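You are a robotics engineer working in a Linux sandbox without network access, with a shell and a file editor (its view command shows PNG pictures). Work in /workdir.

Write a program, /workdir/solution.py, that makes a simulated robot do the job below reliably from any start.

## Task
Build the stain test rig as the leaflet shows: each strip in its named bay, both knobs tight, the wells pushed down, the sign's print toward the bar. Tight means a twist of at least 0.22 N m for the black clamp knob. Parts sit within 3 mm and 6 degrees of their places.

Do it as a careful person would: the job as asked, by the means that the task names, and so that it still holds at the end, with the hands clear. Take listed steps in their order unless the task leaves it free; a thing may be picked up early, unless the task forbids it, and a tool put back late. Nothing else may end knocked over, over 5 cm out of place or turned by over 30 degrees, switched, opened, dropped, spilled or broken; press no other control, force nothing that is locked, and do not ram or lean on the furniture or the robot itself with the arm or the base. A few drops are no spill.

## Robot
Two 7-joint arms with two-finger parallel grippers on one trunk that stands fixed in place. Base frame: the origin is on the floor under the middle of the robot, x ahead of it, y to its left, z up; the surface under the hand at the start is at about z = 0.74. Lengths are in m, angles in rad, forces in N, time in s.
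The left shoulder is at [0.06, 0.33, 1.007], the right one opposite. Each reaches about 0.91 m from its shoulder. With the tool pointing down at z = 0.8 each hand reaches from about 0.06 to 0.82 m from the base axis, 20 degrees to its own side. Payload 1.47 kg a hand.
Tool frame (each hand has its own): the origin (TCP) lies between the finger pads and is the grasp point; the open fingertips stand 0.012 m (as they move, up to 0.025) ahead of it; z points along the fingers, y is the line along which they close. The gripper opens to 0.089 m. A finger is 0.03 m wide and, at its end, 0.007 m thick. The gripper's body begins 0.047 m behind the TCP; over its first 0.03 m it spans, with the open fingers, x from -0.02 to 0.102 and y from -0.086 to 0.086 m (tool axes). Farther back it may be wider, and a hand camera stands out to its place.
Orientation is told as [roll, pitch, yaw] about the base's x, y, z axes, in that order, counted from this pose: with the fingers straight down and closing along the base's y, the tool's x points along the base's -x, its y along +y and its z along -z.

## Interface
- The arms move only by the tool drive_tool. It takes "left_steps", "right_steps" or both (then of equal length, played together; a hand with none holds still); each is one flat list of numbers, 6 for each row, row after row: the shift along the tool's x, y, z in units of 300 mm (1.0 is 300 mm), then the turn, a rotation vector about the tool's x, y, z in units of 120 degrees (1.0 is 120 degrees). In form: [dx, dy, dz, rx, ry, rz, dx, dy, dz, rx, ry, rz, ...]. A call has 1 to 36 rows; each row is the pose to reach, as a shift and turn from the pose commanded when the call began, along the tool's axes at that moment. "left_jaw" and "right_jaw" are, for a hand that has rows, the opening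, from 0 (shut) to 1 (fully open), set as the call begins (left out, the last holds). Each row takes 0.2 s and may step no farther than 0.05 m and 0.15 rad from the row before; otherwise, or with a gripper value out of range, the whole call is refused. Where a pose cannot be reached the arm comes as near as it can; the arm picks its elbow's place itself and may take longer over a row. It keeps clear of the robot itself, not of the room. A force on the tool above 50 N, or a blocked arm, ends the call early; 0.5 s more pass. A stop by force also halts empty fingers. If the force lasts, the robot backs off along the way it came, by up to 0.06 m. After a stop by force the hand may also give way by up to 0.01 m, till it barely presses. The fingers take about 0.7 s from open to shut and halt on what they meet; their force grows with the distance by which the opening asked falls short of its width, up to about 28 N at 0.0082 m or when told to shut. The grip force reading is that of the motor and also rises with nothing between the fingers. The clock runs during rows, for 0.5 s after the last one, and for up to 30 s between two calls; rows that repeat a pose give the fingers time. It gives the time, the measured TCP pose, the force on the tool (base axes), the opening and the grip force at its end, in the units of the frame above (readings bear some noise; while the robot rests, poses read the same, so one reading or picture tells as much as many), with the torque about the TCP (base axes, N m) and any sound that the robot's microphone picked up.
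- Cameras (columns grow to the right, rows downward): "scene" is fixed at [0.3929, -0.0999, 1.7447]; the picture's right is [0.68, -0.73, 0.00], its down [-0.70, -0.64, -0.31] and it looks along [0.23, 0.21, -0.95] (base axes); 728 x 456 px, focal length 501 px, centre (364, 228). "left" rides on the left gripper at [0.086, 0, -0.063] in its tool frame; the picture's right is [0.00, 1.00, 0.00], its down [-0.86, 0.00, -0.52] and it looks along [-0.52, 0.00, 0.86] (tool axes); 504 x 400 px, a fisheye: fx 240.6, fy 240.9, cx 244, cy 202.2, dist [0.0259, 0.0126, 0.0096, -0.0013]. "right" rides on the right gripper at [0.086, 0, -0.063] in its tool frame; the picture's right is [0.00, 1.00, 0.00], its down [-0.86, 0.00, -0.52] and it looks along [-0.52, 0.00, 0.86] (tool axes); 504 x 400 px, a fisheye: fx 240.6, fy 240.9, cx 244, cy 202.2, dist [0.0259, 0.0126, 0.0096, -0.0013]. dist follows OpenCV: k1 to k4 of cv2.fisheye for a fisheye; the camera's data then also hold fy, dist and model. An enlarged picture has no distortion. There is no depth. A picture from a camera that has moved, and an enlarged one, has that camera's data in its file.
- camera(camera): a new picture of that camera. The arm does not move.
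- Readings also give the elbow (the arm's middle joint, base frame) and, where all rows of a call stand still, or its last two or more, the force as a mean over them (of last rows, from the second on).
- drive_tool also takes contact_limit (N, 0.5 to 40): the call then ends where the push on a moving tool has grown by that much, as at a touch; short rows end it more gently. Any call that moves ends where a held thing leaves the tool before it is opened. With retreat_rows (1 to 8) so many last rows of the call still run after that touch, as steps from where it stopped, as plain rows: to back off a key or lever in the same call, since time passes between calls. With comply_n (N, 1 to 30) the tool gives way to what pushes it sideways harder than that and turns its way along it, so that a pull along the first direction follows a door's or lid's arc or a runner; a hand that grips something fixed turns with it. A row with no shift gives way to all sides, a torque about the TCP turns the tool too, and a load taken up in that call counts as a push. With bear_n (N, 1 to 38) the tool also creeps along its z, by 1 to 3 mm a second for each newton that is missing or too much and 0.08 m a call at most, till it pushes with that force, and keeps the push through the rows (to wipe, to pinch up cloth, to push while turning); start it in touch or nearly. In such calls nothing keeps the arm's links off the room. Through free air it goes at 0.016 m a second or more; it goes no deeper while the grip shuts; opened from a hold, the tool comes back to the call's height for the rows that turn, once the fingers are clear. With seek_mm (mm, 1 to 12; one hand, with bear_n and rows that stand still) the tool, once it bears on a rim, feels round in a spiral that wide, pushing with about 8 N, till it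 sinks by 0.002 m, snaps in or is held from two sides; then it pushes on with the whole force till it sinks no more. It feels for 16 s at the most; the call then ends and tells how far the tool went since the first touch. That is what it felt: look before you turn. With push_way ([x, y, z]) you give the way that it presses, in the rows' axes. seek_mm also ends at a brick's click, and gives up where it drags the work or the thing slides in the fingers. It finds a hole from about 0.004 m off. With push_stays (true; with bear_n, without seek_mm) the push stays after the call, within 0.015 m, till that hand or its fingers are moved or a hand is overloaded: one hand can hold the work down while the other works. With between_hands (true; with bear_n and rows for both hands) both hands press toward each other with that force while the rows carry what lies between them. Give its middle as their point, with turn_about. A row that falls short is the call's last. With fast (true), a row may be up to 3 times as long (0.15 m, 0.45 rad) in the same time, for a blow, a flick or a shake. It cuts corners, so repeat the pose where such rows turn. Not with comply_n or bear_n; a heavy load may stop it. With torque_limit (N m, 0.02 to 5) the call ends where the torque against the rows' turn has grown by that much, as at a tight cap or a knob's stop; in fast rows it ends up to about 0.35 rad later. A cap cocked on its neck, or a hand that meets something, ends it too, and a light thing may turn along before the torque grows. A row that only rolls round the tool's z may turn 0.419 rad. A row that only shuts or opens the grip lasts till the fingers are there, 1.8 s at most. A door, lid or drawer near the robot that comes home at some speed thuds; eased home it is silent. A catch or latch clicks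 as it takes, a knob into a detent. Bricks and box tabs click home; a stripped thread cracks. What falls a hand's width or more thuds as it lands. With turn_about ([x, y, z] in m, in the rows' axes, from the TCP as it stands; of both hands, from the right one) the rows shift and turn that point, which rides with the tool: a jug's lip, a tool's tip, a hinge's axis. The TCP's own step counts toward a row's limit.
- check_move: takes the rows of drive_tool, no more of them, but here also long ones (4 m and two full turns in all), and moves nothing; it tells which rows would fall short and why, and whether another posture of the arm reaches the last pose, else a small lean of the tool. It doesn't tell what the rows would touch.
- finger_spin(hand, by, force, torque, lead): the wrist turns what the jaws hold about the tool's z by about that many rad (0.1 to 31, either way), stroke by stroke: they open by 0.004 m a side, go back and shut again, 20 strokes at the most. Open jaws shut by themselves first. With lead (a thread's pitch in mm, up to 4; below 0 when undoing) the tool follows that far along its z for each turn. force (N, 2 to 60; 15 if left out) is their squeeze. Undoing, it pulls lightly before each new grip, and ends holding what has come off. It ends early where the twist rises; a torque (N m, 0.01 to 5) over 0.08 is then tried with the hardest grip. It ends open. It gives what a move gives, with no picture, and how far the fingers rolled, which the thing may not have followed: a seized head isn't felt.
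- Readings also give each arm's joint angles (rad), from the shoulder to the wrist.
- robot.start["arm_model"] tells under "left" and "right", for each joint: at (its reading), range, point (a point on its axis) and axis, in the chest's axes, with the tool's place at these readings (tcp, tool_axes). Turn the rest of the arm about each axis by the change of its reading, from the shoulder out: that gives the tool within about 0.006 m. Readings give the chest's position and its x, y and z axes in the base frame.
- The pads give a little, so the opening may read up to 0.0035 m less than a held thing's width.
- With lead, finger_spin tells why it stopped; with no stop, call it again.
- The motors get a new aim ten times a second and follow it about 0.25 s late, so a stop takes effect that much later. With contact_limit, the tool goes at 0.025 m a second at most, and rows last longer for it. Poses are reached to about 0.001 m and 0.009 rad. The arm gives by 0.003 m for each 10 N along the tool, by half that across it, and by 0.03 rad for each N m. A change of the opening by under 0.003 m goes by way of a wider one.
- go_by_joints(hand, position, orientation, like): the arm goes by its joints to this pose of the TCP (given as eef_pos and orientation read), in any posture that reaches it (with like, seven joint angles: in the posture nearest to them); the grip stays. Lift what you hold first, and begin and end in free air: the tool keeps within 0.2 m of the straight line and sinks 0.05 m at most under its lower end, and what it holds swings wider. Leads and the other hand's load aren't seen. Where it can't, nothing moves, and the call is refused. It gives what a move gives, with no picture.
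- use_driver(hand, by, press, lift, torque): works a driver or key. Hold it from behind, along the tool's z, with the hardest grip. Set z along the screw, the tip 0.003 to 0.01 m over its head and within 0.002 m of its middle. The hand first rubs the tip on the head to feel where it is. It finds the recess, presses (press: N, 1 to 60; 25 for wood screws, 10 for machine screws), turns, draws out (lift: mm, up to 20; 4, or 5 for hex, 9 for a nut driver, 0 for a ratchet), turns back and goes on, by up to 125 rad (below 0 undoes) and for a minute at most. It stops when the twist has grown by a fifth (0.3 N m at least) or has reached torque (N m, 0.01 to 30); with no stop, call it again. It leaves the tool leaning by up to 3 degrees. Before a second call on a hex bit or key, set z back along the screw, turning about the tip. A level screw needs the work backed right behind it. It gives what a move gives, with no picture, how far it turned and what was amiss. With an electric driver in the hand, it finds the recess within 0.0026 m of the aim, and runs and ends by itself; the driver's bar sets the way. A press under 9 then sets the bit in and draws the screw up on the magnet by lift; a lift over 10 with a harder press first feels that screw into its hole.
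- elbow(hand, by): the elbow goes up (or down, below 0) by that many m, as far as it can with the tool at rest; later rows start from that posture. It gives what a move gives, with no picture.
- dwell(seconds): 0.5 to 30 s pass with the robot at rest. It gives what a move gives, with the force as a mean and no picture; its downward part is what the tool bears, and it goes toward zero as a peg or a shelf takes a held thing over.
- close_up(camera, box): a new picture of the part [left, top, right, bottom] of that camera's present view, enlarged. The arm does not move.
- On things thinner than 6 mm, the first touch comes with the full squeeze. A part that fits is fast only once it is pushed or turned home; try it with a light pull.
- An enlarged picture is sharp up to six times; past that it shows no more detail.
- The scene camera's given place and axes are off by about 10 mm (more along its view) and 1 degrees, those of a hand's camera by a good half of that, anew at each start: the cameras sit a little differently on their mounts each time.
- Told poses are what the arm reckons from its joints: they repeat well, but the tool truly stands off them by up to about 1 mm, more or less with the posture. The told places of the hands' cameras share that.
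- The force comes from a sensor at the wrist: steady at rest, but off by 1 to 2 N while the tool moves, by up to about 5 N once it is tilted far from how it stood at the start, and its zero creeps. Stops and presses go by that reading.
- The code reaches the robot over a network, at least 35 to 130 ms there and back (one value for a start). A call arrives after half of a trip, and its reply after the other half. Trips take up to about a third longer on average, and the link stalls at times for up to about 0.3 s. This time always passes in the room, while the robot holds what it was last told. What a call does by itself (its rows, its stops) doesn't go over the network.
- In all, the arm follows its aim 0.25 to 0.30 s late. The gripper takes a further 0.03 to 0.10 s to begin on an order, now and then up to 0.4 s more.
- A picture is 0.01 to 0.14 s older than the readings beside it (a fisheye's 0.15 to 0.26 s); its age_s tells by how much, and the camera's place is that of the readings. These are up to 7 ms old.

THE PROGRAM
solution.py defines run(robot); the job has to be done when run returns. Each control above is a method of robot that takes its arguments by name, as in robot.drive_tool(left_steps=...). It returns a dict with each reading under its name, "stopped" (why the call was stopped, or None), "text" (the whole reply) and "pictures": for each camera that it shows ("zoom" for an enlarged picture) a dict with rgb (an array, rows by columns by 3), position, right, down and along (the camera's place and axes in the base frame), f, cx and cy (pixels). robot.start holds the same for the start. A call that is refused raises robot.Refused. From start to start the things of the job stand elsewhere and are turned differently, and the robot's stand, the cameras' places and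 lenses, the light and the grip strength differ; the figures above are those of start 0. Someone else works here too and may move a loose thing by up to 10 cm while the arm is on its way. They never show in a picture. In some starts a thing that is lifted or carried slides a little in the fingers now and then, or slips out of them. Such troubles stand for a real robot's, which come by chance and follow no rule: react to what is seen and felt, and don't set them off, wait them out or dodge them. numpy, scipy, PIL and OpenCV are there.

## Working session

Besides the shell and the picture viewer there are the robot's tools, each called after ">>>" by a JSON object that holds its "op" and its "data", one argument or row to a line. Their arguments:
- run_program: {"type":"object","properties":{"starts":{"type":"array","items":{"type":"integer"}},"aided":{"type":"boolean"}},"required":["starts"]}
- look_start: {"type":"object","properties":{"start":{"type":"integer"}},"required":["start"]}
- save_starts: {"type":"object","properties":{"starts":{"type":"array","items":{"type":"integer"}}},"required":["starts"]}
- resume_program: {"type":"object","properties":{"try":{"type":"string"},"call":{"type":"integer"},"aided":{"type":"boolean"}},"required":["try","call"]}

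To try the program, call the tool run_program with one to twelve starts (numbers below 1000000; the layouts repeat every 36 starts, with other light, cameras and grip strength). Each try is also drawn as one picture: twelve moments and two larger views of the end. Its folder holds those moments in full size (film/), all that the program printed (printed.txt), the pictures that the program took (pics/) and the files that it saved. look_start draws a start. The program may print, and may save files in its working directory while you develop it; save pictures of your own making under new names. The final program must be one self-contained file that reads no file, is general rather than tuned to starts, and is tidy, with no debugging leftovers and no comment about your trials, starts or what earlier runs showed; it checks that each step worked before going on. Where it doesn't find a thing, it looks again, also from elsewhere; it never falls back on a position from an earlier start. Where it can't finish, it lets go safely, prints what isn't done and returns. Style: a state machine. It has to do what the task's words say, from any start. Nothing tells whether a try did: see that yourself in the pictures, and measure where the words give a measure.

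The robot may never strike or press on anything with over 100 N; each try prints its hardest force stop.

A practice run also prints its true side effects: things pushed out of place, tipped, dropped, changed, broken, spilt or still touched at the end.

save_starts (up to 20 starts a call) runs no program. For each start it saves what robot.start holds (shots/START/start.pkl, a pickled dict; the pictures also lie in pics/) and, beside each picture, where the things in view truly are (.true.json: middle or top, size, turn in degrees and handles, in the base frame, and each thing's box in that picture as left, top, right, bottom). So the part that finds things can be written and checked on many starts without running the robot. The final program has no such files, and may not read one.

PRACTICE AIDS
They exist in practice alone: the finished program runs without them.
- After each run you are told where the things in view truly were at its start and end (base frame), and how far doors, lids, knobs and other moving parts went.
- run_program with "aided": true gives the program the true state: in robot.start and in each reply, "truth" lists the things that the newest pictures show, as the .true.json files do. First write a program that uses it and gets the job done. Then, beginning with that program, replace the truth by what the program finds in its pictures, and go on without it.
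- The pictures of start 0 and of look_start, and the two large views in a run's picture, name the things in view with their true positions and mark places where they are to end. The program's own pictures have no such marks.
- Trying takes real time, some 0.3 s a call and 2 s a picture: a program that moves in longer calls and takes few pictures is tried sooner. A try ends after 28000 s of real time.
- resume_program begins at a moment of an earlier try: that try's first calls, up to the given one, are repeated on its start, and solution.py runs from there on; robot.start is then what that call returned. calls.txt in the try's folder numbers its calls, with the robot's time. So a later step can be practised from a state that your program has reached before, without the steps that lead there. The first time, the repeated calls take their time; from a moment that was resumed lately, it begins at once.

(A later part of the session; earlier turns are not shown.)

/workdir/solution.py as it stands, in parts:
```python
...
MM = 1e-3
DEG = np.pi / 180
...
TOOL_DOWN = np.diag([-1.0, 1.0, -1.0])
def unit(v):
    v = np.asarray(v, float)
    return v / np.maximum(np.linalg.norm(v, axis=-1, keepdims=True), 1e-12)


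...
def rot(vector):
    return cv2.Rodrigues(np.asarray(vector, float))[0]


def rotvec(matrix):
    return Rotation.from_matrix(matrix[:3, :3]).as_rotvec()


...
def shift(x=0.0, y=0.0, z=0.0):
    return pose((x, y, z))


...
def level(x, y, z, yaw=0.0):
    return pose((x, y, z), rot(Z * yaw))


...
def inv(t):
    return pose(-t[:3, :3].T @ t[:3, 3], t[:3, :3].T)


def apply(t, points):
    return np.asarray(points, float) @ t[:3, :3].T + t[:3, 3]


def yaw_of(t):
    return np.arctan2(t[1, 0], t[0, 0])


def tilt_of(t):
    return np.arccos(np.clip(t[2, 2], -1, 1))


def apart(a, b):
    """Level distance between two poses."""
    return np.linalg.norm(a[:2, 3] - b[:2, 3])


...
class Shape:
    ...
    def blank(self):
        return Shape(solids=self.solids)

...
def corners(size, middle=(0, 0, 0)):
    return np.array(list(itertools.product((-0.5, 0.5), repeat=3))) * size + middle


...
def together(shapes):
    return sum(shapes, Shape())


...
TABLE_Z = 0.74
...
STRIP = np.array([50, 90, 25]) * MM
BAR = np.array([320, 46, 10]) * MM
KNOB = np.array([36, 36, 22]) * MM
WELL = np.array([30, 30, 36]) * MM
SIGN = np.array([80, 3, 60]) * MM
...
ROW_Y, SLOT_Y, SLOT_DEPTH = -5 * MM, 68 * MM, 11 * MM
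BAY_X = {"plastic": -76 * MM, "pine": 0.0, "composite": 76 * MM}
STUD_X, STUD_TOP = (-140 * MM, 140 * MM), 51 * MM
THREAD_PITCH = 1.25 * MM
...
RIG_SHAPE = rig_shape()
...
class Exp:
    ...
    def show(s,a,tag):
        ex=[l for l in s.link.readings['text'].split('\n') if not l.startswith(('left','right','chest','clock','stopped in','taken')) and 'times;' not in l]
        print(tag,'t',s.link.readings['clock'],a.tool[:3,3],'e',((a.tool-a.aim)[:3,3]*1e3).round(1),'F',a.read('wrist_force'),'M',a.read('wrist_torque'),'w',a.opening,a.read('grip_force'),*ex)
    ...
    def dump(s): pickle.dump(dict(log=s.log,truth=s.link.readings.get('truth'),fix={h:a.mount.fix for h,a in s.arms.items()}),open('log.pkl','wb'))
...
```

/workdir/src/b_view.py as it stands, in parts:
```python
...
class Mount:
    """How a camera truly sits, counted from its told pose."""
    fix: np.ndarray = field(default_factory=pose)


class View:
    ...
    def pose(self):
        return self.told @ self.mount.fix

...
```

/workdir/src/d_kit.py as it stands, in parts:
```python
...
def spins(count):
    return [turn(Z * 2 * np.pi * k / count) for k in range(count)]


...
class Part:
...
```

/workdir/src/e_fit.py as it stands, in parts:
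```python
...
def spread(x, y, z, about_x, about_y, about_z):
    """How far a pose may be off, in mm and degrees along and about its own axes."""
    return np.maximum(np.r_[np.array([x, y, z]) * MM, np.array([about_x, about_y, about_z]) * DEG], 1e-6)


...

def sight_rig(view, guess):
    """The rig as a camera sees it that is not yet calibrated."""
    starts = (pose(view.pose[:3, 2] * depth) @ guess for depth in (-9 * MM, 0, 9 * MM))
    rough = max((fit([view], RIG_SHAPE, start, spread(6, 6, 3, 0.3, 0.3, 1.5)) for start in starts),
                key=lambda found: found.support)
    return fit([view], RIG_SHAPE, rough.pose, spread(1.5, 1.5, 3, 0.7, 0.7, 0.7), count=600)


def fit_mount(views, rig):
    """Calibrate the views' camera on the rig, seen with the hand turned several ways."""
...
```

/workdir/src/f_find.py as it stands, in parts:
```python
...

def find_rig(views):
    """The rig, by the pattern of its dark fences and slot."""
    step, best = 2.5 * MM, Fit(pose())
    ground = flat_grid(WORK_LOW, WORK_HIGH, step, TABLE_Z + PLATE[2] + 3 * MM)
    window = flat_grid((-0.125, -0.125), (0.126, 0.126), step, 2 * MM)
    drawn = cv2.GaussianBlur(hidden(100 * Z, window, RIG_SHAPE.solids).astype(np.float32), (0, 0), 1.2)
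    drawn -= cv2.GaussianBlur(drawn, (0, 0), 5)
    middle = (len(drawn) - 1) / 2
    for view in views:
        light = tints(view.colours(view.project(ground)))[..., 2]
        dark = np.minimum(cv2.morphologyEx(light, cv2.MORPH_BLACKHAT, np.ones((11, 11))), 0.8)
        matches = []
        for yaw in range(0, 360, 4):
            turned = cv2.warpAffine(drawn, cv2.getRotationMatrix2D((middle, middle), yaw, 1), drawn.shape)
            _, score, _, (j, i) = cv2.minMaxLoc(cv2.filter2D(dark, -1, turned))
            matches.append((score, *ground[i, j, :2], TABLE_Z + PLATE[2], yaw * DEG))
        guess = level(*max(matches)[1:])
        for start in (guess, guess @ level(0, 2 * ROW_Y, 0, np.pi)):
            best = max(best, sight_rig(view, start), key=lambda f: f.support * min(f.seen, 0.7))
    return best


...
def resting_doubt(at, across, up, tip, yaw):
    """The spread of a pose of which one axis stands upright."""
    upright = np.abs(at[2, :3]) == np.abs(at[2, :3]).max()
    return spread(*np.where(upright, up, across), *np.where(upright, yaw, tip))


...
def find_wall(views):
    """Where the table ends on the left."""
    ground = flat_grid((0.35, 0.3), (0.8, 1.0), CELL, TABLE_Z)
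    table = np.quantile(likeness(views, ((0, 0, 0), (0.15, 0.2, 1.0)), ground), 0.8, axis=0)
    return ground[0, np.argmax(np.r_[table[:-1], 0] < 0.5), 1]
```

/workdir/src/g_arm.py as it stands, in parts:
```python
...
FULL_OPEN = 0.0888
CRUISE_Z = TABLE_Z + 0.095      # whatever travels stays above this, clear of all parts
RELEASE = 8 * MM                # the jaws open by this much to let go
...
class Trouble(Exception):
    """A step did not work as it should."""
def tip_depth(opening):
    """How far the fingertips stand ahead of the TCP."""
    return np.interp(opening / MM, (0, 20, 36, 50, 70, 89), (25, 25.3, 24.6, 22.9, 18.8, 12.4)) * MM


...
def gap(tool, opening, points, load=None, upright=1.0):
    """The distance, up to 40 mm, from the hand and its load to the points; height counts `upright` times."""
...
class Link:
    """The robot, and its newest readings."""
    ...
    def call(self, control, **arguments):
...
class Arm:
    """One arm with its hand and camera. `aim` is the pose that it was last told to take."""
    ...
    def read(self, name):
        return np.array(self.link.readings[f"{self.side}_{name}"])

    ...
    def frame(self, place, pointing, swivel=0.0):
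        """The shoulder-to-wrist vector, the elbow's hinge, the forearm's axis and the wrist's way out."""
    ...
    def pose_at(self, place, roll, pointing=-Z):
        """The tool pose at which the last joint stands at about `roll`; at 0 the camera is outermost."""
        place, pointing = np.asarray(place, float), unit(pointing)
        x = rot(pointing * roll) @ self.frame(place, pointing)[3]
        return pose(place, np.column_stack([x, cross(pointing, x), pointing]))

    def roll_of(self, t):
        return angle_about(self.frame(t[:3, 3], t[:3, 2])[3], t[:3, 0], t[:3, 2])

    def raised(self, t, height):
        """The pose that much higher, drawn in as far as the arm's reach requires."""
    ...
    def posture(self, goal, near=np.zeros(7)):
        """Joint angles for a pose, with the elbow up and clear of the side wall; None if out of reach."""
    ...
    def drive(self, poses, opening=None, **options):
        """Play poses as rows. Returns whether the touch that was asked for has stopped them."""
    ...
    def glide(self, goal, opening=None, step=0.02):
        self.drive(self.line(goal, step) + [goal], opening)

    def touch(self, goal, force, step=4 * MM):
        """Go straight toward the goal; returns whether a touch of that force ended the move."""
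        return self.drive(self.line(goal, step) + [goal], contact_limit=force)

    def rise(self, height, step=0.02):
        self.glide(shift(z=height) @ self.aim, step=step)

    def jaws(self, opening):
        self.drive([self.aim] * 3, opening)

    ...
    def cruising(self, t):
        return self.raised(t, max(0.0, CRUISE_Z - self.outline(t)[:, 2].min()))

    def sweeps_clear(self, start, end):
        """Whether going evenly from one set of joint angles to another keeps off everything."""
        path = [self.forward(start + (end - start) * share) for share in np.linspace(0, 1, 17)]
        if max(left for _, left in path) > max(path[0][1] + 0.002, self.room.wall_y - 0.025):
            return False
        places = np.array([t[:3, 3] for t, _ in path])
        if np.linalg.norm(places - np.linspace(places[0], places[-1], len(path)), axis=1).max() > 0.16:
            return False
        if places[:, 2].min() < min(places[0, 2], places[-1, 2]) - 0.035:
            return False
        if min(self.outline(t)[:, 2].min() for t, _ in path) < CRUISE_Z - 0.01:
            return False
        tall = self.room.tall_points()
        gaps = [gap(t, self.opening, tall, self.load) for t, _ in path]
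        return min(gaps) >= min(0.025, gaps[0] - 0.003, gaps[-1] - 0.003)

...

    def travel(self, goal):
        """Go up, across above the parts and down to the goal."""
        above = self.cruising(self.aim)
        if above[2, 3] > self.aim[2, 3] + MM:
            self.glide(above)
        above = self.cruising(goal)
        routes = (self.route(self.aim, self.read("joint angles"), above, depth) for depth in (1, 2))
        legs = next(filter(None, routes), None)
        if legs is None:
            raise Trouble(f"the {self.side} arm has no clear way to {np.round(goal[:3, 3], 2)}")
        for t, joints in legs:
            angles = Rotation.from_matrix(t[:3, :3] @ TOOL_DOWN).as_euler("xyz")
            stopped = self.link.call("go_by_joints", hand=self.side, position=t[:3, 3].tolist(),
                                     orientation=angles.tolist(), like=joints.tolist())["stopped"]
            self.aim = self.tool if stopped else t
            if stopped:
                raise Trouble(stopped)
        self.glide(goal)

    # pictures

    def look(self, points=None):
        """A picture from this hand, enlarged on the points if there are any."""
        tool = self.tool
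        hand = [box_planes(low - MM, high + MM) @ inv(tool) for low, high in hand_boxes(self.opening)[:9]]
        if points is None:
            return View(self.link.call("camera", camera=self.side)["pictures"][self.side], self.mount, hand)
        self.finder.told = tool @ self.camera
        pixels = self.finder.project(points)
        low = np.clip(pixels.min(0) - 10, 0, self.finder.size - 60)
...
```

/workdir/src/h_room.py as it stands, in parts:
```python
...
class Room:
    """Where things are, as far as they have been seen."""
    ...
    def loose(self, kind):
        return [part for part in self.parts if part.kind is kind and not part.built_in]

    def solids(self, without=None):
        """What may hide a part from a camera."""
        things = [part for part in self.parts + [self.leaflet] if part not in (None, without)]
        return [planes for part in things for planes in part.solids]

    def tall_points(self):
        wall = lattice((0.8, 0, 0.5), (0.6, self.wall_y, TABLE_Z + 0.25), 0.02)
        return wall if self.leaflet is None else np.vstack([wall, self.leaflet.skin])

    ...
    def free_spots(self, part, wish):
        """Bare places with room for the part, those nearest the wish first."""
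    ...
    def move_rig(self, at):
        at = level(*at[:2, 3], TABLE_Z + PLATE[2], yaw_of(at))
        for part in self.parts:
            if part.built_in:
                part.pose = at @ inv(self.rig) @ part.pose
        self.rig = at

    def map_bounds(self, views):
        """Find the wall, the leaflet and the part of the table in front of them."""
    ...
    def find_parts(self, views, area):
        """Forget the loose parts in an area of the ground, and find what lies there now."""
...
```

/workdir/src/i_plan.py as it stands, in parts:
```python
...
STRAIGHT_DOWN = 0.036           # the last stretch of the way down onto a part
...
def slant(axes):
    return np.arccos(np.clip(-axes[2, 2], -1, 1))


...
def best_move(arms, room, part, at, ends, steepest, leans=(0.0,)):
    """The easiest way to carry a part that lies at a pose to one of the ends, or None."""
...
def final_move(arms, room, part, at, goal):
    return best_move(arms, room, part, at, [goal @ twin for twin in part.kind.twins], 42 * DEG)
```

```bash
cd /workdir && cat >> src/i_plan.py <<'E'
def relay_move(arms, room, part, goal):
    """A move to a free spot from which the part is easier to take: nearer, or the right way up."""
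    kind, at = part.kind, part.pose
    wish = (at[:3, 3] + (0.45, np.clip(at[1, 3], -0.2, 0.2), 0)) / 2
    spots = list(itertools.islice(room.free_spots(part, wish), 4))
    rests = [rest for rest in kind.rests if apply(rest, corners(kind.size))[:, 2].min() < MM]
    for rest, leans, spot in itertools.product(rests, ((0.0,), (-11 * DEG, 11 * DEG)), spots):
        upright = tilt_of(rest) < 0.1
        if upright or tilt_of(rest) < min(tilt_of(at @ twin) for twin in kind.twins) - 1:
            move = best_move(arms, room, part, at, [pose(spot) @ spin @ rest for spin in spins(12)], 70 * DEG, leans)
            if move and (not upright or final_move(arms, room, part, move.end, goal)):
                return move
    return None


E
python - <<'E'
s=open('src/g_arm.py').read()
s=s.replace('''    # pictures

''','''    def spin(self, angle, torque):
        """Turn what is between the fingers down its thread; returns whether it has met that torque."""
        stopped = self.link.call("finger_spin", hand=self.side, by=float(angle), torque=torque,
                                 lead=float(np.sign(angle)) * THREAD_PITCH / MM)["stopped"]
        self.aim = self.tool
        if stopped and "torque asked for" not in stopped:
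            raise Trouble(stopped)
        return bool(stopped)

    def park(self):
        place, roll = ((0.33, 0.3, 1.02), 1.2) if self.side == "left" else ((0.3, -0.5, 1.02), -1.2)
        if np.linalg.norm(self.aim[:3, 3] - place) > 0.01:
            self.travel(self.pose_at(place, roll))

    # pictures

    def can_hover(self, t):
        return self.posture(t) is not None and gap(t, FULL_OPEN, self.room.tall_points()) > 0.03

    def station(self, place, height, roll):
        """A pose from which the camera has a good view of a place, or None."""
        inward = unit((0.35 - place[0], self.shoulder[1] / 3 - place[1], 0))
        for back in np.arange(0, 0.3, 0.04):
            t = self.pose_at(place + height * Z + back * inward, roll, -0.5 * Z - back * inward)
            if self.can_hover(t):
                return t
        return None

''')
s=s.replace('''    def rise(self, height, step=0.02):
        self.glide(shift(z=height) @ self.aim, step=step)
''','''    def rise(self, height, step=0.012):
        heights = np.linspace(0, height, int(height / step) + 2)[1:]
        self.drive([self.raised(self.aim, up) for up in np.r_[heights, height]])
''')
s=s.replace('''        above = self.cruising(self.aim)
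        if above[2, 3] > self.aim[2, 3] + MM:
            self.glide(above)
''','''        missing = (self.cruising(self.aim) - self.aim)[2, 3]
        if missing > MM:
            self.rise(missing)
''')
open('src/g_arm.py','w').write(s)
E
cat > src/j_job.py <<'E'
# ------------------------------------------------------------------ the job

TIGHT = 0.4                     # N m asked of the wrist, well over the 0.22 that a knob must keep
KNOB_TRAVEL = 8.4 * MM          # a knob drops over its stud until it stands this far above the bar
TOUCH = 4.0                     # N
PUSH = 9.0                      # N
NUDGES = np.array([(0, 0), (0, 0), (1, 0), (-1, 0), (0, 1), (0, -1), (1.8, 0.6), (-1.8, -0.6),
                   (-0.8, 1.4), (0.8, -1.4)]) * 0.8 * MM


@dataclass(eq=False)
class Step:
    """One part's place on the rig, and the part once it is there."""
    name: str
    kind: Kind
    place: np.ndarray
    part: Part = None
    troubles: int = 0


def leaflet_steps():
    bar_top = STRIP[2] + BAR[2]
    return ([Step(f"{name} strip in its bay", STRIPS[name], shift(x, ROW_Y, STRIP[2] / 2))
             for name, x in BAY_X.items()]
            + [Step("clamp bar on the studs", CLAMP_BAR, shift(0, ROW_Y, bar_top - BAR[2] / 2))]
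            + [Step(f"knob {n} tight", CLAMP_KNOB, shift(x, ROW_Y, bar_top + KNOB[2] / 2))
               for n, x in enumerate(STUD_X, 1)]
            + [Step(f"well down on the {name} strip", STAIN_WELL, shift(x, ROW_Y, STRIP[2] + WELL[2] / 2))
               for name, x in BAY_X.items()]
            + [Step("sign in its slot, print toward the bar", TEST_SIGN, shift(0, SLOT_Y, SIGN[2] / 2))])


def misfit(kind, at, goal):
    """How far a part is from its goal, and by what angle."""
    if kind in (CLAMP_KNOB, STAIN_WELL):
        angle = min(tilt_of(inv(goal) @ at @ twin) for twin in kind.twins)
    else:
        angle = min(np.linalg.norm(rotvec(inv(goal) @ at @ twin)) for twin in kind.twins)
    return np.linalg.norm((at - goal)[:3, 3]), angle


class State(Enum):
    SURVEY = auto()         # look over the whole table
    CHOOSE = auto()         # take the leaflet's next step and plan its move
    SEARCH = auto()         # look round the place where a part was lost
    APPROACH = auto()       # go over the part and look closely
    GRASP = auto()
    SET_DOWN = auto()       # put the part on a free spot, for a better grip
    CARRY = auto()
    SEAT = auto()           # line the part up with its place and lower it in
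    TIGHTEN = auto()
    CHECK = auto()          # see that the part sits as it should
    INSPECT = auto()        # see that all of them still do
    RECOVER = auto()
    FINISH = auto()         # clear the hands and report
    END = auto()


class Job:
    """The state machine. Each state is the method of its name, which returns the next state."""

    def __init__(self, robot):
        link = Link(robot)
        self.room = Room()
        self.arms = [Arm(link, side, self.room) for side in ("left", "right")]
        self.steps = leaflet_steps()
        self.step = self.steps[0]
        self.part = self.move = self.lost_at = None
        self.relaying = False
        self.surveys = self.nudges = 0

    def run(self):
        state = State.SURVEY
        while state is not State.END:
            try:
                state = getattr(self, state.name.lower())()
            except Trouble as trouble:
                print(f"{self.step.name}, {state.name.lower()}: {trouble}")
                self.step.troubles += 1
                state = State.RECOVER if self.step.troubles < 14 else State.FINISH

    @property
    def arm(self):
        """The arm at work; the other one is parked."""
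        return self.arms[0]

    @property
    def goal(self):
        return self.room.rig @ self.step.place

    def use(self, arm):
        self.arms.sort(key=lambda other: other is not arm)
        self.arms[1].park()

    # looking

    def views_from(self, stations):
        views = []
        for station in stations:
            if station is not None and self.arm.can_hover(station):
                self.arm.travel(station)
                if self.arm.opening < FULL_OPEN - 5 * MM:
                    self.arm.jaws(FULL_OPEN)
                views.append(self.arm.look())
        return views

    def views_round(self, place, height):
        rolls = (-2.1, 0, 2.1) if self.arm.roll_of(self.arm.aim) < 0 else (2.1, 0, -2.1)
        return self.views_from(self.arm.station(place, height, roll) for roll in rolls)

    def sweep(self, arm):
        """Views of this arm's half of the table, from other places each time."""
        self.use(arm)
        side = np.sign(arm.shoulder[1])
        x, yaw = ((0.58, 90), (0.46, 60), (0.64, 115))[self.surveys % 3]
        axes = rot(Z * side * yaw * DEG) @ TOOL_DOWN @ rot(Y * 10 * DEG)
        views = self.views_from(pose((x, side * y, 1.0), axes) for y in (0.08, 0.26))
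        if side > 0:
            self.room.wall_y = find_wall(views)
        return views + self.views_from([pose((x, min(side * 0.45, self.room.wall_y - 0.24), 0.97), axes)])

    def calibrate(self, arm):
        self.use(arm)
        middle = self.room.rig[:3, 3]
        views = self.views_round(middle, 0.14 + 0.01 * (self.surveys % 3))
        views += self.views_from([pose(0.12 * unit((arm.shoulder - middle) * (1, 1, 0))) @ arm.aim])
        found = fit_mount(views, self.room.rig)
        if found.support < 0.75:
            arm.mount.fix = pose()
            raise Trouble(f"the {arm.side} camera's pictures of the rig do not agree")
        arm.mount.calibrated = True
        self.room.move_rig(found.pose)

    def face(self, kind, at):
        """Go where the camera looks at the front (-y) of a part."""
        stations = [self.arm.station(at[:3, 3], kind.size[2] / 2 + 0.07, roll) for roll in np.linspace(-2.7, 2.7, 13)]
        stations = [t for t in stations if t is not None]
        if not stations:
            raise Trouble(f"there is no place from which to see the {kind.name}")
        self.arm.travel(min(stations, key=lambda t: unit((inv(at) @ t @ self.arm.camera)[:3, 3])[1]))

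    def close_view(self, kind, *poses):
        box = corners(np.minimum(kind.size + 0.016, 0.3))
        return self.arm.look(np.vstack([apply(at, box) for at in poses]))

    def refit_rig(self, views, solids):
        found = fit(views, RIG_SHAPE, self.room.rig, spread(1.5, 1.5, 0.6, 0.15, 0.15, 0.5), solids, 900)
        if found.seen > 0.05 and found.support < 0.5:
            raise Trouble("the rig is not where it was")
        if found.seen <= 0.05:
            return self.room.rig
        self.room.move_rig(found.pose)
        return found.pose

    def line_up(self):
        """Measure the held part and its place in the same pictures; returns the pose to set it at."""
        arm, kind, room = self.arm, self.step.kind, self.room
        held = arm.tool @ arm.load.pose
        views = [self.close_view(kind, held, self.goal), arm.look()]
        across = np.abs(arm.load.pose[1, :3]) > 0.7
        found = max((fit(views[:1], kind.shape, held,
                         spread(*np.where(across, 0.7, 1.5 * slide), *np.where(across, 1.5 * slide, 0.3)))
                     for slide in (1, 4)), key=lambda f: f.support)
        if found.support < 0.4:
            raise Trouble(f"the {kind.name} does not sit in the fingers as it did")
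        arm.load.pose = inv(arm.tool) @ found.pose
        solids = kind.shape.at(found.pose).solids
        goal = self.refit_rig(views, solids + room.solids(self.part)) @ self.step.place
        if kind is STAIN_WELL:
            bar = next(step for step in self.steps if step.kind is CLAMP_BAR)
            holes = fit(views, CLAMP_BAR.shape, goal @ inv(self.step.place) @ bar.place,
                        spread(1, 1, 0.6, 0.1, 0.1, 0.3), solids + room.solids(bar.part), 1200)
            if holes.support > 0.6:
                goal = holes.pose @ inv(bar.place) @ self.step.place
        goal = level(*goal[:3, 3], yaw_of(goal))
        return min((goal @ twin for twin in kind.twins), key=lambda end: np.linalg.norm(rotvec(inv(end) @ found.pose)))

    def sits(self, step, views, rig):
        """Whether the pictures show the step's part in its place, and the pose that they show."""
        goal, part = rig @ step.place, step.part or self.part
        yaw = 10 if step.kind is CLAMP_KNOB else 1
        tip = min(2.5, 0.15 / step.kind.size.max())
        found = fit(views, step.kind.shape, goal, spread(1.2, 1.2, 2.5, tip, tip, yaw),
                    self.room.solids(part) + RIG_SHAPE.at(rig).solids, 500)
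        distance, angle = misfit(step.kind, found.pose, goal)
        return found.support > 0.45 and distance < 2.5 * MM and angle < 5 * DEG, found

    # handling

    def let_go(self):
        self.arm.load = None
        self.arm.jaws(self.arm.opening + RELEASE)

    def lower_and_let_go(self, tool):
        arm = self.arm
        arm.travel(arm.cruising(tool))
        if not arm.touch(shift(z=STRAIGHT_DOWN) @ tool, TOUCH):
            arm.touch(shift(z=-4 * MM) @ tool, TOUCH)
        self.part.pose = arm.tool @ arm.load.pose
        self.let_go()
        arm.rise(0.07)

    def holding(self):
        return self.arm.load is not None and abs(self.arm.opening - self.move.width) < min(0.008, 0.6 * self.move.width)

    # states

    def survey(self):
        room = self.room
        views = [view for arm in list(self.arms) for view in self.sweep(arm)]
        self.surveys += 1
        found = find_rig(views, room.built_in())
        if found.support < 0.6:
            raise Trouble("the rig's base is not in sight")
        room.move_rig(found.pose)
        for arm in list(self.arms):
            if not arm.mount.calibrated:
                room.map_bounds(views)
                self.calibrate(arm)
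        room.map_bounds(views)
        room.find_parts(views, room.table)
        return State.CHOOSE

    def choose(self):
        self.part = self.lost_at = None
        open_steps = [step for step in self.steps if step.part is None]
        if not open_steps:
            return State.INSPECT
        self.step = open_steps[0]
        parts = sorted(self.room.loose(self.step.kind), key=lambda part: apart(part.pose, self.goal))
        if not parts:
            raise Trouble(f"no {self.step.kind.name} is in sight")
        for self.relaying, part in itertools.product((False, True), parts):
            self.move = (relay_move(self.arms, self.room, part, self.goal) if self.relaying
                         else final_move(self.arms, self.room, part, part.pose, self.goal))
            if self.move:
                self.part = part
                return State.APPROACH
        raise Trouble(f"no grip on the {self.step.kind.name} is within reach")

    def search(self):
        place = np.r_[self.lost_at[:2], TABLE_Z]
        self.use(min(self.arms, key=lambda arm: np.linalg.norm(place - arm.shoulder) + 0.1 * (arm is not self.arm)))
        views = self.views_round(place, 0.19)
        if len(views) < 2:
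            return State.SURVEY
        self.part = self.lost_at = None
        if np.linalg.norm(self.room.rig[:3, 3] - place) < 0.2:
            self.refit_rig(views, self.room.solids())
        self.room.find_parts(views, self.room.table & (np.linalg.norm(self.room.ground - place, axis=-1) < 0.2))
        return State.CHOOSE

    def approach(self):
        move, part, kind = self.move, self.part, self.part.kind
        self.use(move.arm)
        self.lost_at = part.pose[:3, 3]
        if kind is TEST_SIGN:
            self.face(kind, part.pose)
        else:
            self.arm.travel(self.arm.raised(move.start @ move.hold, 0.075), move.opening)
        view = self.close_view(kind, move.start)
        tip = 2 if kind is TEST_SIGN else 0.3
        found = fit([view], kind.shape, move.start, resting_doubt(move.start, 3, 0.6, tip, 0.25 / kind.size.max()),
                    self.room.solids(part), 400)
        if found.support < 0.55:
            raise Trouble(f"the {kind.name} is not where it was seen")
        part.pose, move.start = found.pose, found.pose
        return State.GRASP

    def grasp(self):
        arm, move = self.arm, self.move
        tool = move.start @ move.hold
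        if self.part.kind is TEST_SIGN:
            arm.travel(arm.raised(tool, 0.06), move.opening)
        arm.glide(arm.raised(tool, 0.06))
        if arm.drive([arm.raised(tool, up) for up in np.r_[np.linspace(0.056, 0, 15), 0]], contact_limit=TOUCH):
            raise Trouble("the fingers met something on their way down")
        arm.jaws(0)
        held = inv(arm.tool) @ move.start
        held[1, 3] = 0
        arm.load = Part(self.part.kind, held)
        if not self.holding():
            raise Trouble(f"the fingers closed to {arm.opening / MM:.0f} mm")
        arm.rise(STRAIGHT_DOWN, 6 * MM)
        self.nudges = 0
        return State.SET_DOWN if self.relaying else State.CARRY

    def set_down(self):
        self.lower_and_let_go(self.move.end @ self.move.hold)
        self.lost_at = self.move.end[:3, 3]
        self.step.troubles += 1
        return State.SEARCH

    def carry(self):
        self.arm.travel(self.arm.cruising(self.move.end @ self.move.hold))
        self.move.end = self.line_up()
        return State.SEAT

    def seat(self):
        arm, kind = self.arm, self.step.kind
        hover = shift(z=kind.entry + 0.012) @ self.move.end @ inv(arm.load.pose)
        arm.glide(shift(z=max(0.0, (arm.aim - hover)[2, 3])) @ hover)
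        if arm.touch(hover, TOUCH):
            raise Trouble(f"the {kind.name} met something above its place")
        self.move.end = self.line_up()
        nudge = self.room.rig[:3, :2] @ NUDGES[self.nudges]
        stop = KNOB_TRAVEL if kind is CLAMP_KNOB else 0.0
        tool = pose(nudge + stop * Z) @ self.move.end @ inv(arm.load.pose)
        arm.glide(shift(z=kind.entry - stop + 5 * MM) @ tool, step=4 * MM)
        arm.touch(shift(z=-4 * MM) @ tool, TOUCH, 2 * MM)
        if (arm.tool - tool)[2, 3] > 2.6 * MM:
            arm.rise(max(4 * MM, (hover - arm.aim)[2, 3]), 4 * MM)
            self.nudges += 1
            if self.nudges == len(NUDGES):
                raise Trouble(f"the {kind.name} does not go in")
            return State.SEAT
        if kind in (STAIN_WELL, TEST_SIGN):
            arm.touch(shift(z=-5 * MM) @ arm.aim, PUSH, MM)
        self.part.pose = shift(z=stop) @ self.move.end
        self.lost_at = self.goal[:3, 3]
        self.let_go()
        return State.TIGHTEN if kind is CLAMP_KNOB else State.CHECK

    def tighten(self):
        arm = self.arm
        above_middle = CLAMP_KNOB.keep_free - KNOB[2] / 2 + tip_depth(KNOB[0]) + MM
        tool = arm.pose_at(self.part.pose[:3, 3] + above_middle * Z, np.clip(arm.roll_of(arm.aim), -2.5, 2.5))
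        arm.glide(shift(z=8 * MM) @ arm.aim, KNOB[0] + 0.016)
        arm.glide(shift(z=8 * MM) @ tool)
        arm.glide(tool)
        lowest = self.goal[2, 3] + above_middle - 2.5 * MM
        while not arm.spin(np.clip((arm.aim[2, 3] - lowest) / THREAD_PITCH * 2 * np.pi, 2, 31), TIGHT):
            if arm.aim[2, 3] < lowest + 0.3 * MM:
                raise Trouble("the knob turns without getting tight")
        if not arm.spin(1.5, TIGHT):
            raise Trouble("the knob has not stayed tight")
        return State.CHECK

    def check(self):
        step, part = self.step, self.part
        self.arm.rise(0.07)
        if step.kind is TEST_SIGN:
            self.face(step.kind, self.goal)
        part.pose = self.goal
        views = [self.close_view(step.kind, self.goal), self.arm.look()]
        good, found = self.sits(step, views[:1], self.refit_rig(views, self.room.solids()))
        if not good:
            raise Trouble(f"the {step.kind.name} does not sit in its place")
        step.part, part.built_in = part, True
        print(f"done: {step.name}")
        return State.CHOOSE

    def inspect(self):
        views = self.views_round(self.room.rig[:3, 3], 0.18)
        rig = self.refit_rig(views, self.room.solids())
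        for step in self.steps:
            if not self.sits(step, views, rig)[0]:
                step.part.built_in, step.part = False, None
        return State.FINISH

    def recover(self):
        arm = self.arm
        if self.holding():
            self.lower_and_let_go(self.move.start @ self.move.hold)
        elif arm.load is not None:
            self.lost_at = arm.tool[:3, 3]
            self.room.parts.remove(self.part)
            self.let_go()
        return State.SURVEY if self.lost_at is None else State.SEARCH

    def finish(self):
        for clear_up in (self.recover, self.arms[0].park, self.arms[1].park):
            try:
                clear_up()
            except Trouble as trouble:
                print(f"while clearing the hands: {trouble}")
        left = [step.name for step in self.steps if step.part is None]
        print("Not done: " + "; ".join(left) if left else "The rig is built.")
        return State.END


def run(robot):
    Job(robot).run()
E
python - <<'E'
s=open('src/b_view.py').read()
s=s.replace("    fix: np.ndarray = field(default_factory=pose)\n","    fix: np.ndarray = field(default_factory=pose)\n    calibrated: bool = False\n")
open('src/b_view.py','w').write(s)
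s=open('src/g_arm.py').read()
s=s.replace('''    def travel(self, goal):
        """Go up, across above the parts and down to the goal."""''','''    def travel(self, goal, opening=None):
        """Go up, set the jaws, and go across above the parts and down to the goal."""''')
s=s.replace('''            self.rise(missing)
''','''            self.rise(missing)
        if opening is not None and abs(opening - self.opening) > MM:
            self.jaws(opening)
''')
s=s.replace("< CRUISE_Z - 0.01:","< CRUISE_Z - 0.015:")
open('src/g_arm.py','w').write(s)
s=open('src/h_room.py').read()
s=s.replace('''    def solids(self''','''    def built_in(self):
        """The solids of the parts on the rig, in its frame."""
        return together(part.kind.shape.at(inv(self.rig) @ part.pose) for part in self.parts if part.built_in).blank()

    def solids(self''')
open('src/h_room.py','w').write(s)
s=open('src/f_find.py').read()
s=s.replace("def find_rig(views):","def find_rig(views, built_in):").replace("sight_rig(view, start)","sight_rig(view, start, RIG_SHAPE + built_in)")
open('src/f_find.py','w').write(s)
s=open('src/e_fit.py').read()
s=s.replace("def sight_rig(view, guess):","def sight_rig(view, guess, shape=RIG_SHAPE):").replace("fit([view], RIG_SHAPE,","fit([view], shape,")
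open('src/e_fit.py','w').write(s)
E
cat > dev/hook.py <<'E'

# ---- dev hook
import pickle,time,sys,copy
np.set_printoptions(precision=4,suppress=True,linewidth=220)
_LOG=open('trace.txt','w'); _VIEWS=[]; _J=[]; _STATES=[]; _N=[0]
def _w(*a): print(*a,file=_LOG,flush=True)
_print=print
def print(*a,**k):
    _print(*a,**k)
    if not k: _print('>>',*a,file=_LOG)
_look=Arm.look
def _look2(self,points=None):
    v=_look(self,points); v.n=len(_VIEWS); d={k:x for k,x in v.__dict__.items() if k not in('mount','likenesses')}
    d['rgb']=cv2.imencode('.png',v.rgb)[1]; _VIEWS.append((sys._getframe(2).f_code.co_name,self.side,d,self.tool)); return v
Arm.look=_look2
_fit=fit
def fit(views,shape,guess,doubt,solids=(),count=300):
    f=_fit(views,shape,guess,doubt,solids,count); fr=sys._getframe(1)
    while fr.f_code.co_name.startswith('<'): fr=fr.f_back
    if 'self' in fr.f_locals and isinstance(fr.f_locals['self'],Job):
        d=inv(guess)@f.pose; n=[k.name for k in NEEDED if k.shape is shape]
        _w('    fit',fr.f_code.co_name,n[0] if n else 'rig','v',[v.n for v in views],'sup %.2f seen %.2f'%(f.support,f.seen),(d[:3,3]*1e3).round(1),(rotvec(d)/DEG).round(1))
    return f
_call=Link.call
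def _call2(self,control,**a):
    r=_call(self,control,**a); _N[0]+=1
    if r.get('stopped') or r.get('heard') or control=='finger_spin':
        h=_J[0].arm.side; _w('    call',_N[0],control,'t',r.get('clock'),str(r.get('stopped'))[:70],'HEARD %s'%r['heard'] if r.get('heard') else '',r.get('fingers rolled',''),r.get(h+'_eef_pos'),r.get(h+'_wrist_force'),r.get(h+'_grip_width'))
    return r
Link.call=_call2
def _wrap(name):
    f=getattr(Job,name)
    def g(self):
        _J[:]=[self]; t=time.process_time(); _w(name.upper(),'call',_N[0],'view',len(_VIEWS),self.arm.side,self.arm.tool[:3,3],self.arm.opening)
        _STATES.append((name,_N[0],len(_VIEWS),dict(rig=self.room.rig,wall=self.room.wall_y,leaflet=self.room.leaflet and self.room.leaflet.pose,parts=[(p.kind.name,p.pose,p.built_in) for p in self.room.parts],side=self.arm.side,maps=np.packbits([self.room.table,self.room.bare,self.room.clutter]) if name in('choose','search') else None,lost=self.lost_at)))
        r=f(self)
        if name in('survey','search'): _w('    wall',self.room.wall_y,'rig',self.room.rig[:2,3],round(yaw_of(self.room.rig)/DEG,1),*['%s%s%d/%d'%(p.kind.name[:5],p.pose[:3,3].round(3),yaw_of(p.pose)/DEG,tilt_of(p.pose)/DEG) for p in self.room.parts if not p.built_in],'cpu %.0f'%(time.process_time()-t))
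        if name=='choose' and self.part: m=self.move; _w('    plan',m.arm.side,'relay' if self.relaying else '','slants %.0f %.0f'%(slant(m.start@m.hold)/DEG,slant(m.end@m.hold)/DEG),'open %.0f cost %.2f'%(m.opening*1e3,m.cost),m.start[:3,3],m.end[:3,3],'cpu %.1f'%(time.process_time()-t))
        return r
    setattr(Job,name,g)
for _s in State:
    if _s is not State.END: _wrap(_s.name.lower())
def run(robot):
    j=Job(robot)
    try: j.run()
    finally: pickle.dump(dict(log=_VIEWS,states=_STATES,start={k:v for k,v in robot.start.items()},truth=None,fix={a.side:a.mount.fix for a in j.arms}),open('log.pkl','wb'))
E
cat > mk.sh <<'E'
#!/bin/bash
# ./mk.sh [extra files]: build solution.py
cd /workdir; cat src/[a-z]_*.py "$@" > solution.py; python -c "
import runpy; runpy.run_path('solution.py')"; rm -f trace.txt
E
chmod +x mk.sh; ./mk.sh dev/hook.py
```

```text
(no output)
```

>>> {"op": "run_program", "data": {
  "starts": [0,1,2,3]
}}

```text
start 0: the program ran to its end; ended at 579 s after 306 calls; force stops 0; side effects: none; picture: runs/011_start0/film.png
truly, at the start (base frame, m): test rig base middle [0.563, 0.126, 0.773], turned -80.0 degrees; plastic test strip middle [0.515, 0.453, 0.752], turned -165.0 degrees; pine test strip middle [0.593, 0.494, 0.752], turned 3.0 degrees; composite test strip middle [0.807, 0.343, 0.752], turned -103.0 degrees; red clamp bar middle [0.724, 0.108, 0.757], turned -94.0 degrees; white stain well middle [0.482, -0.247, 0.758], turned 34.0 degrees; white stain well middle [0.695, -0.11, 0.758], turned -8.0 degrees; white stain well middle [0.585, -0.117, 0.758], turned 66.0 degrees; yellow test sign middle [0.687, 0.382, 0.782], turned -80.0 degrees; black clamp knob middle [0.521, -0.182, 0.751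], turned -88.0 degrees; black clamp knob middle [0.667, -0.188, 0.751], turned -144.0 degrees; east letter tile middle [0.543, -0.38, 0.75], turned -170.0 degrees; pine bar rest middle [0.724, 0.108, 0.746], turned -94.0 degrees; south letter tile middle [0.633, -0.38, 0.75], turned 5.0 degrees; pine card stand middle [0.686, 0.382, 0.752], turned -80.0 degrees; orange compass point middle [0.551, -0.46, 0.75], turned 86.0 degrees
truly, at the end (base frame, m): test rig base middle [0.563, 0.126, 0.773], turned -80.0 degrees; plastic test strip middle [0.561, 0.279, 0.795], turned 110.0 degrees; pine test strip middle [0.593, 0.494, 0.752], turned 3.0 degrees; composite test strip middle [0.807, 0.343, 0.752], turned -103.0 degrees; red clamp bar middle [0.724, 0.108, 0.757], turned -94.0 degrees; white stain well middle [0.482, -0.247, 0.758], turned 34.0 degrees; white stain well middle [0.695, -0.11, 0.758], turned -8.0 degrees; white stain well middle [0.585, -0.117, 0.758], turned 66.0 degrees; yellow test sign middle [0.687, 0.382, 0.782], turned -80.0 degrees; black clamp knob middle [0.521, -0.182, 0.751], turned -88.0 degrees; black clamp knob middle [0.667, -0.188, 0.751], turned -144.0 degrees; cream compass point middle [0.556, -0.539, 0.75], turned -82.0 degrees; orange compass point middle [0.551, -0.46, 0.75], turned 86.0 degrees; east letter tile middle [0.543, -0.38, 0.75], turned -170.0 degrees; south letter tile middle [0.633, -0.38, 0.75], turned 5.0 degrees
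plastic strip in its bay, carry: stopped (left hand): the held thing left the tool; the commanded pose is now the measured one
plastic strip in its bay, choose: no plastic strip is in sight
plastic strip in its bay, choose: no plastic strip is in sight
plastic strip in its bay, choose: no plastic strip is in sight
plastic strip in its bay, choose: no plastic strip is in sight
plastic strip in its bay, choose: no plastic strip is in sight
plastic strip in its bay, choose: no plastic strip is in sight
plastic strip in its bay, approach: the plastic strip is not where it was seen
plastic strip in its bay, choose: no plastic strip is in sight
plastic strip in its bay, choose: no plastic strip is in sight
plastic strip in its bay, choose: no plastic strip is in sight
plastic strip in its bay, choose: no plastic strip is in sight
plastic strip in its bay, choose: no plastic strip is in sight
plastic strip in its bay, choose: no plastic strip is in sight
Not done: plastic strip in its bay; pine strip in its bay; composite strip in its bay; clamp bar on the studs; knob 1 tight; knob 2 tight; well down on the plastic strip; well down on the pine strip; well down on the composite strip; sign in its slot, print toward the bar

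start 1: the program ran to its end; ended at 2011 s after 1519 calls; force stops 0; side effects: none; picture: runs/011_start1/film.png
truly, at the start (base frame, m): test rig base middle [0.604, 0.043, 0.773], turned -90.0 degrees; plastic test strip middle [0.415, 0.022, 0.752], turned -162.0 degrees; pine test strip middle [0.474, 0.465, 0.752], turned -80.0 degrees; composite test strip middle [0.624, 0.318, 0.752], turned -37.0 degrees; red clamp bar middle [0.731, 0.059, 0.757], turned -90.0 degrees; white stain well middle [0.621, -0.297, 0.758], turned -7.0 degrees; white stain well middle [0.671, -0.344, 0.758], turned 10.0 degrees; white stain well middle [0.559, -0.2, 0.758], turned 130.0 degrees; yellow test sign middle [0.771, 0.306, 0.782], turned -93.0 degrees; black clamp knob middle [0.342, -0.126, 0.751], turned -51.0 degrees; black clamp knob middle [0.438, -0.083, 0.751], turned -60.0 degrees; east letter tile middle [0.543, -0.43, 0.75], turned -170.0 degrees; pine bar rest middle [0.731, 0.059, 0.746], turned -90.0 degrees; south letter tile middle [0.633, -0.43, 0.75], turned 5.0 degrees
truly, at the end (base frame, m): test rig base middle [0.604, 0.043, 0.773], turned -90.0 degrees; plastic test strip middle [0.598, 0.119, 0.767], turned -90.0 degrees; pine test strip middle [0.598, 0.043, 0.767], turned -90.0 degrees; composite test strip middle [0.598, -0.034, 0.767], turned -90.0 degrees; red clamp bar middle [0.599, 0.043, 0.785], turned -90.0 degrees; white stain well middle [0.621, -0.297, 0.758], turned -7.0 degrees; white stain well middle [0.671, -0.344, 0.758], turned 10.0 degrees; white stain well middle [0.559, -0.2, 0.758], turned 130.0 degrees; yellow test sign middle [0.771, 0.306, 0.782], turned -93.0 degrees; black clamp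 knob middle [0.347, -0.132, 0.751], turned -51.0 degrees; black clamp knob middle [0.598, 0.183, 0.801], turned -80.0 degrees; east letter tile middle [0.543, -0.43, 0.75], turned -170.0 degrees; orange compass point middle [0.55, -0.51, 0.75], turned 86.0 degrees; cream compass point middle [0.556, -0.59, 0.75], turned -82.0 degrees; south letter tile middle [0.633, -0.43, 0.75], turned 5.0 degrees
done: plastic strip in its bay
done: pine strip in its bay
done: composite strip in its bay
done: clamp bar on the studs
knob 1 tight, tighten: the knob has not stayed tight
knob 1 tight, seat: the knob does not go in
knob 1 tight, seat: the knob does not go in
knob 1 tight, seat: the knob does not go in
knob 1 tight, seat: the knob does not go in
knob 1 tight, seat: the knob does not go in
knob 1 tight, seat: the knob does not go in
knob 1 tight, seat: the knob does not go in
knob 1 tight, seat: the knob does not go in
knob 1 tight, seat: the knob does not go in
knob 1 tight, seat: the knob does not go in
knob 1 tight, seat: the knob does not go in
knob 1 tight, seat: the knob does not go in
knob 1 tight, seat: the knob does not go in
Not done: knob 1 tight; knob 2 tight; well down on the plastic strip; well down on the pine strip; well down on the composite strip; sign in its slot, print toward the bar

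start 2: the program ran to its end; ended at 669 s after 406 calls; force stops 0; side effects: none; picture: runs/011_start2/film.png
truly, at the start (base frame, m): test rig base middle [0.518, -0.085, 0.773], turned -92.0 degrees; plastic test strip middle [0.467, 0.178, 0.752], turned 139.0 degrees; pine test strip middle [0.609, 0.345, 0.752], turned -76.0 degrees; composite test strip middle [0.643, 0.173, 0.752], turned -94.0 degrees; red clamp bar middle [0.74, -0.121, 0.757], turned -85.0 degrees; white stain well middle [0.752, -0.388, 0.758], turned -113.0 degrees; white stain well middle [0.697, -0.435, 0.758], turned 95.0 degrees; white stain well middle [0.513, -0.38, 0.758], turned -48.0 degrees; yellow test sign middle [0.776, 0.183, 0.782], turned -69.0 degrees; black clamp knob middle [0.585, -0.475, 0.751], turned -138.0 degrees; black clamp knob middle [0.616, -0.311, 0.751], turned 32.0 degrees; pine bar rest middle [0.74, -0.121, 0.746], turned -85.0 degrees; leaflet middle [0.909, -0.158, 0.873], turned -87.0 degrees; east letter tile middle [0.543, -0.58, 0.75], turned -170.0 degrees; south letter tile middle [0.633, -0.58, 0.75], turned 5.0 degrees
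truly, at the end (base frame, m): test rig base middle [0.518, -0.085, 0.773], turned -92.0 degrees; plastic test strip middle [0.516, -0.01, 0.767], turned 88.0 degrees; pine test strip middle [0.512, -0.086, 0.767], turned -92.0 degrees; composite test strip middle [0.51, -0.161, 0.767], turned -92.0 degrees; red clamp bar middle [0.74, -0.121, 0.757], turned -85.0 degrees; white stain well middle [0.752, -0.388, 0.758], turned -113.0 degrees; white stain well middle [0.697, -0.435, 0.758], turned 95.0 degrees; white stain well middle [0.513, -0.38, 0.758], turned -48.0 degrees; yellow test sign middle [0.776, 0.183, 0.782], turned -69.0 degrees; black clamp knob middle [0.585, -0.475, 0.751], turned -138.0 degrees; black clamp knob middle [0.616, -0.311, 0.751], turned 32.0 degrees; east letter tile middle [0.543, -0.58, 0.75], turned -170.0 degrees; orange compass point middle [0.551, -0.66, 0.75], turned 86.0 degrees; south letter tile middle [0.633, -0.58, 0.75], turned 5.0 degrees; cream compass point middle [0.556, -0.739, 0.75], turned -82.0 degrees
done: plastic strip in its bay
pine strip in its bay, grasp: stopped in row 7 (left hand): the held thing left the tool; the commanded pose is now the measured one
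done: pine strip in its bay
composite strip in its bay, seat: stopped in row 17 (left hand): the held thing left the tool; the commanded pose is now the measured one
composite strip in its bay, choose: no composite strip is in sight
composite strip in its bay, choose: no composite strip is in sight
composite strip in its bay, choose: no composite strip is in sight
composite strip in its bay, choose: no composite strip is in sight
composite strip in its bay, choose: no composite strip is in sight
composite strip in its bay, choose: no composite strip is in sight
composite strip in its bay, choose: no composite strip is in sight
composite strip in its bay, choose: no composite strip is in sight
composite strip in its bay, choose: no composite strip is in sight
composite strip in its bay, choose: no composite strip is in sight
composite strip in its bay, choose: no composite strip is in sight
composite strip in its bay, choose: no composite strip is in sight
composite strip in its bay, choose: no composite strip is in sight
Not done: composite strip in its bay; clamp bar on the studs; knob 1 tight; knob 2 tight; well down on the plastic strip; well down on the pine strip; well down on the composite strip; sign in its slot, print toward the bar

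start 3: the program ran to its end; ended at 914 s after 411 calls; force stops 0; side effects: none; picture: runs/011_start3/film.png
truly, at the start (base frame, m): test rig base middle [0.48, -0.082, 0.773], turned 174.0 degrees; plastic test strip middle [0.517, 0.078, 0.752], turned -84.0 degrees; pine test strip middle [0.518, 0.268, 0.752], turned 111.0 degrees; composite test strip middle [0.859, 0.164, 0.752], turned 127.0 degrees; red clamp bar middle [0.718, -0.107, 0.757], turned -94.0 degrees; white stain well middle [0.536, -0.292, 0.758], turned 176.0 degrees; white stain well middle [0.67, -0.429, 0.758], turned -162.0 degrees; white stain well middle [0.572, -0.379, 0.758], turned 165.0 degrees; yellow test sign middle [0.675, 0.157, 0.782], turned -96.0 degrees; black clamp knob middle [0.44, -0.476, 0.751], turned -148.0 degrees; black clamp knob middle [0.45, -0.26, 0.751], turned -120.0 degrees; pine card stand middle [0.673, 0.157, 0.752], turned -96.0 degrees; east letter tile middle [0.543, -0.58, 0.75], turned -170.0 degrees; pine bar rest middle [0.718, -0.107, 0.746], turned -94.0 degrees; south letter tile middle [0.633, -0.58, 0.75], turned 5.0 degrees; leaflet middle [0.901, -0.132, 0.873], turned -88.0 degrees
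truly, at the end (base frame, m): test rig base middle [0.479, -0.083, 0.773], turned 174.0 degrees; plastic test strip middle [0.556, -0.085, 0.767], turned 175.0 degrees; pine test strip middle [0.48, -0.078, 0.767], turned -5.0 degrees; composite test strip middle [0.405, -0.07, 0.767], turned 174.0 degrees; red clamp bar middle [0.48, -0.078, 0.785], turned 174.0 degrees; white stain well middle [0.556, -0.084, 0.798], turned -97.0 degrees; white stain well middle [0.404, -0.07, 0.798], turned -138.0 degrees; white stain well middle [0.48, -0.077, 0.798], turned -128.0 degrees; yellow test sign middle [0.473, -0.15, 0.785], turned 174.0 degrees; black clamp knob middle [0.34, -0.064, 0.801], turned 129.0 degrees; black clamp knob middle [0.619, -0.091, 0.801], turned -143.0 degrees; east letter tile middle [0.543, -0.58, 0.75], turned -170.0 degrees; orange compass point middle [0.55, -0.66, 0.75], turned 86.0 degrees; south letter tile middle [0.633, -0.58, 0.75], turned 5.0 degrees; cream compass point middle [0.556, -0.74, 0.75], turned -82.0 degrees
done: plastic strip in its bay
pine strip in its bay, grasp: the fingers met something on their way down
done: pine strip in its bay
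done: composite strip in its bay
done: clamp bar on the studs
done: knob 1 tight
done: knob 2 tight
done: well down on the plastic strip
done: well down on the pine strip
done: well down on the composite strip
done: sign in its slot, print toward the bar
The rig is built.
```

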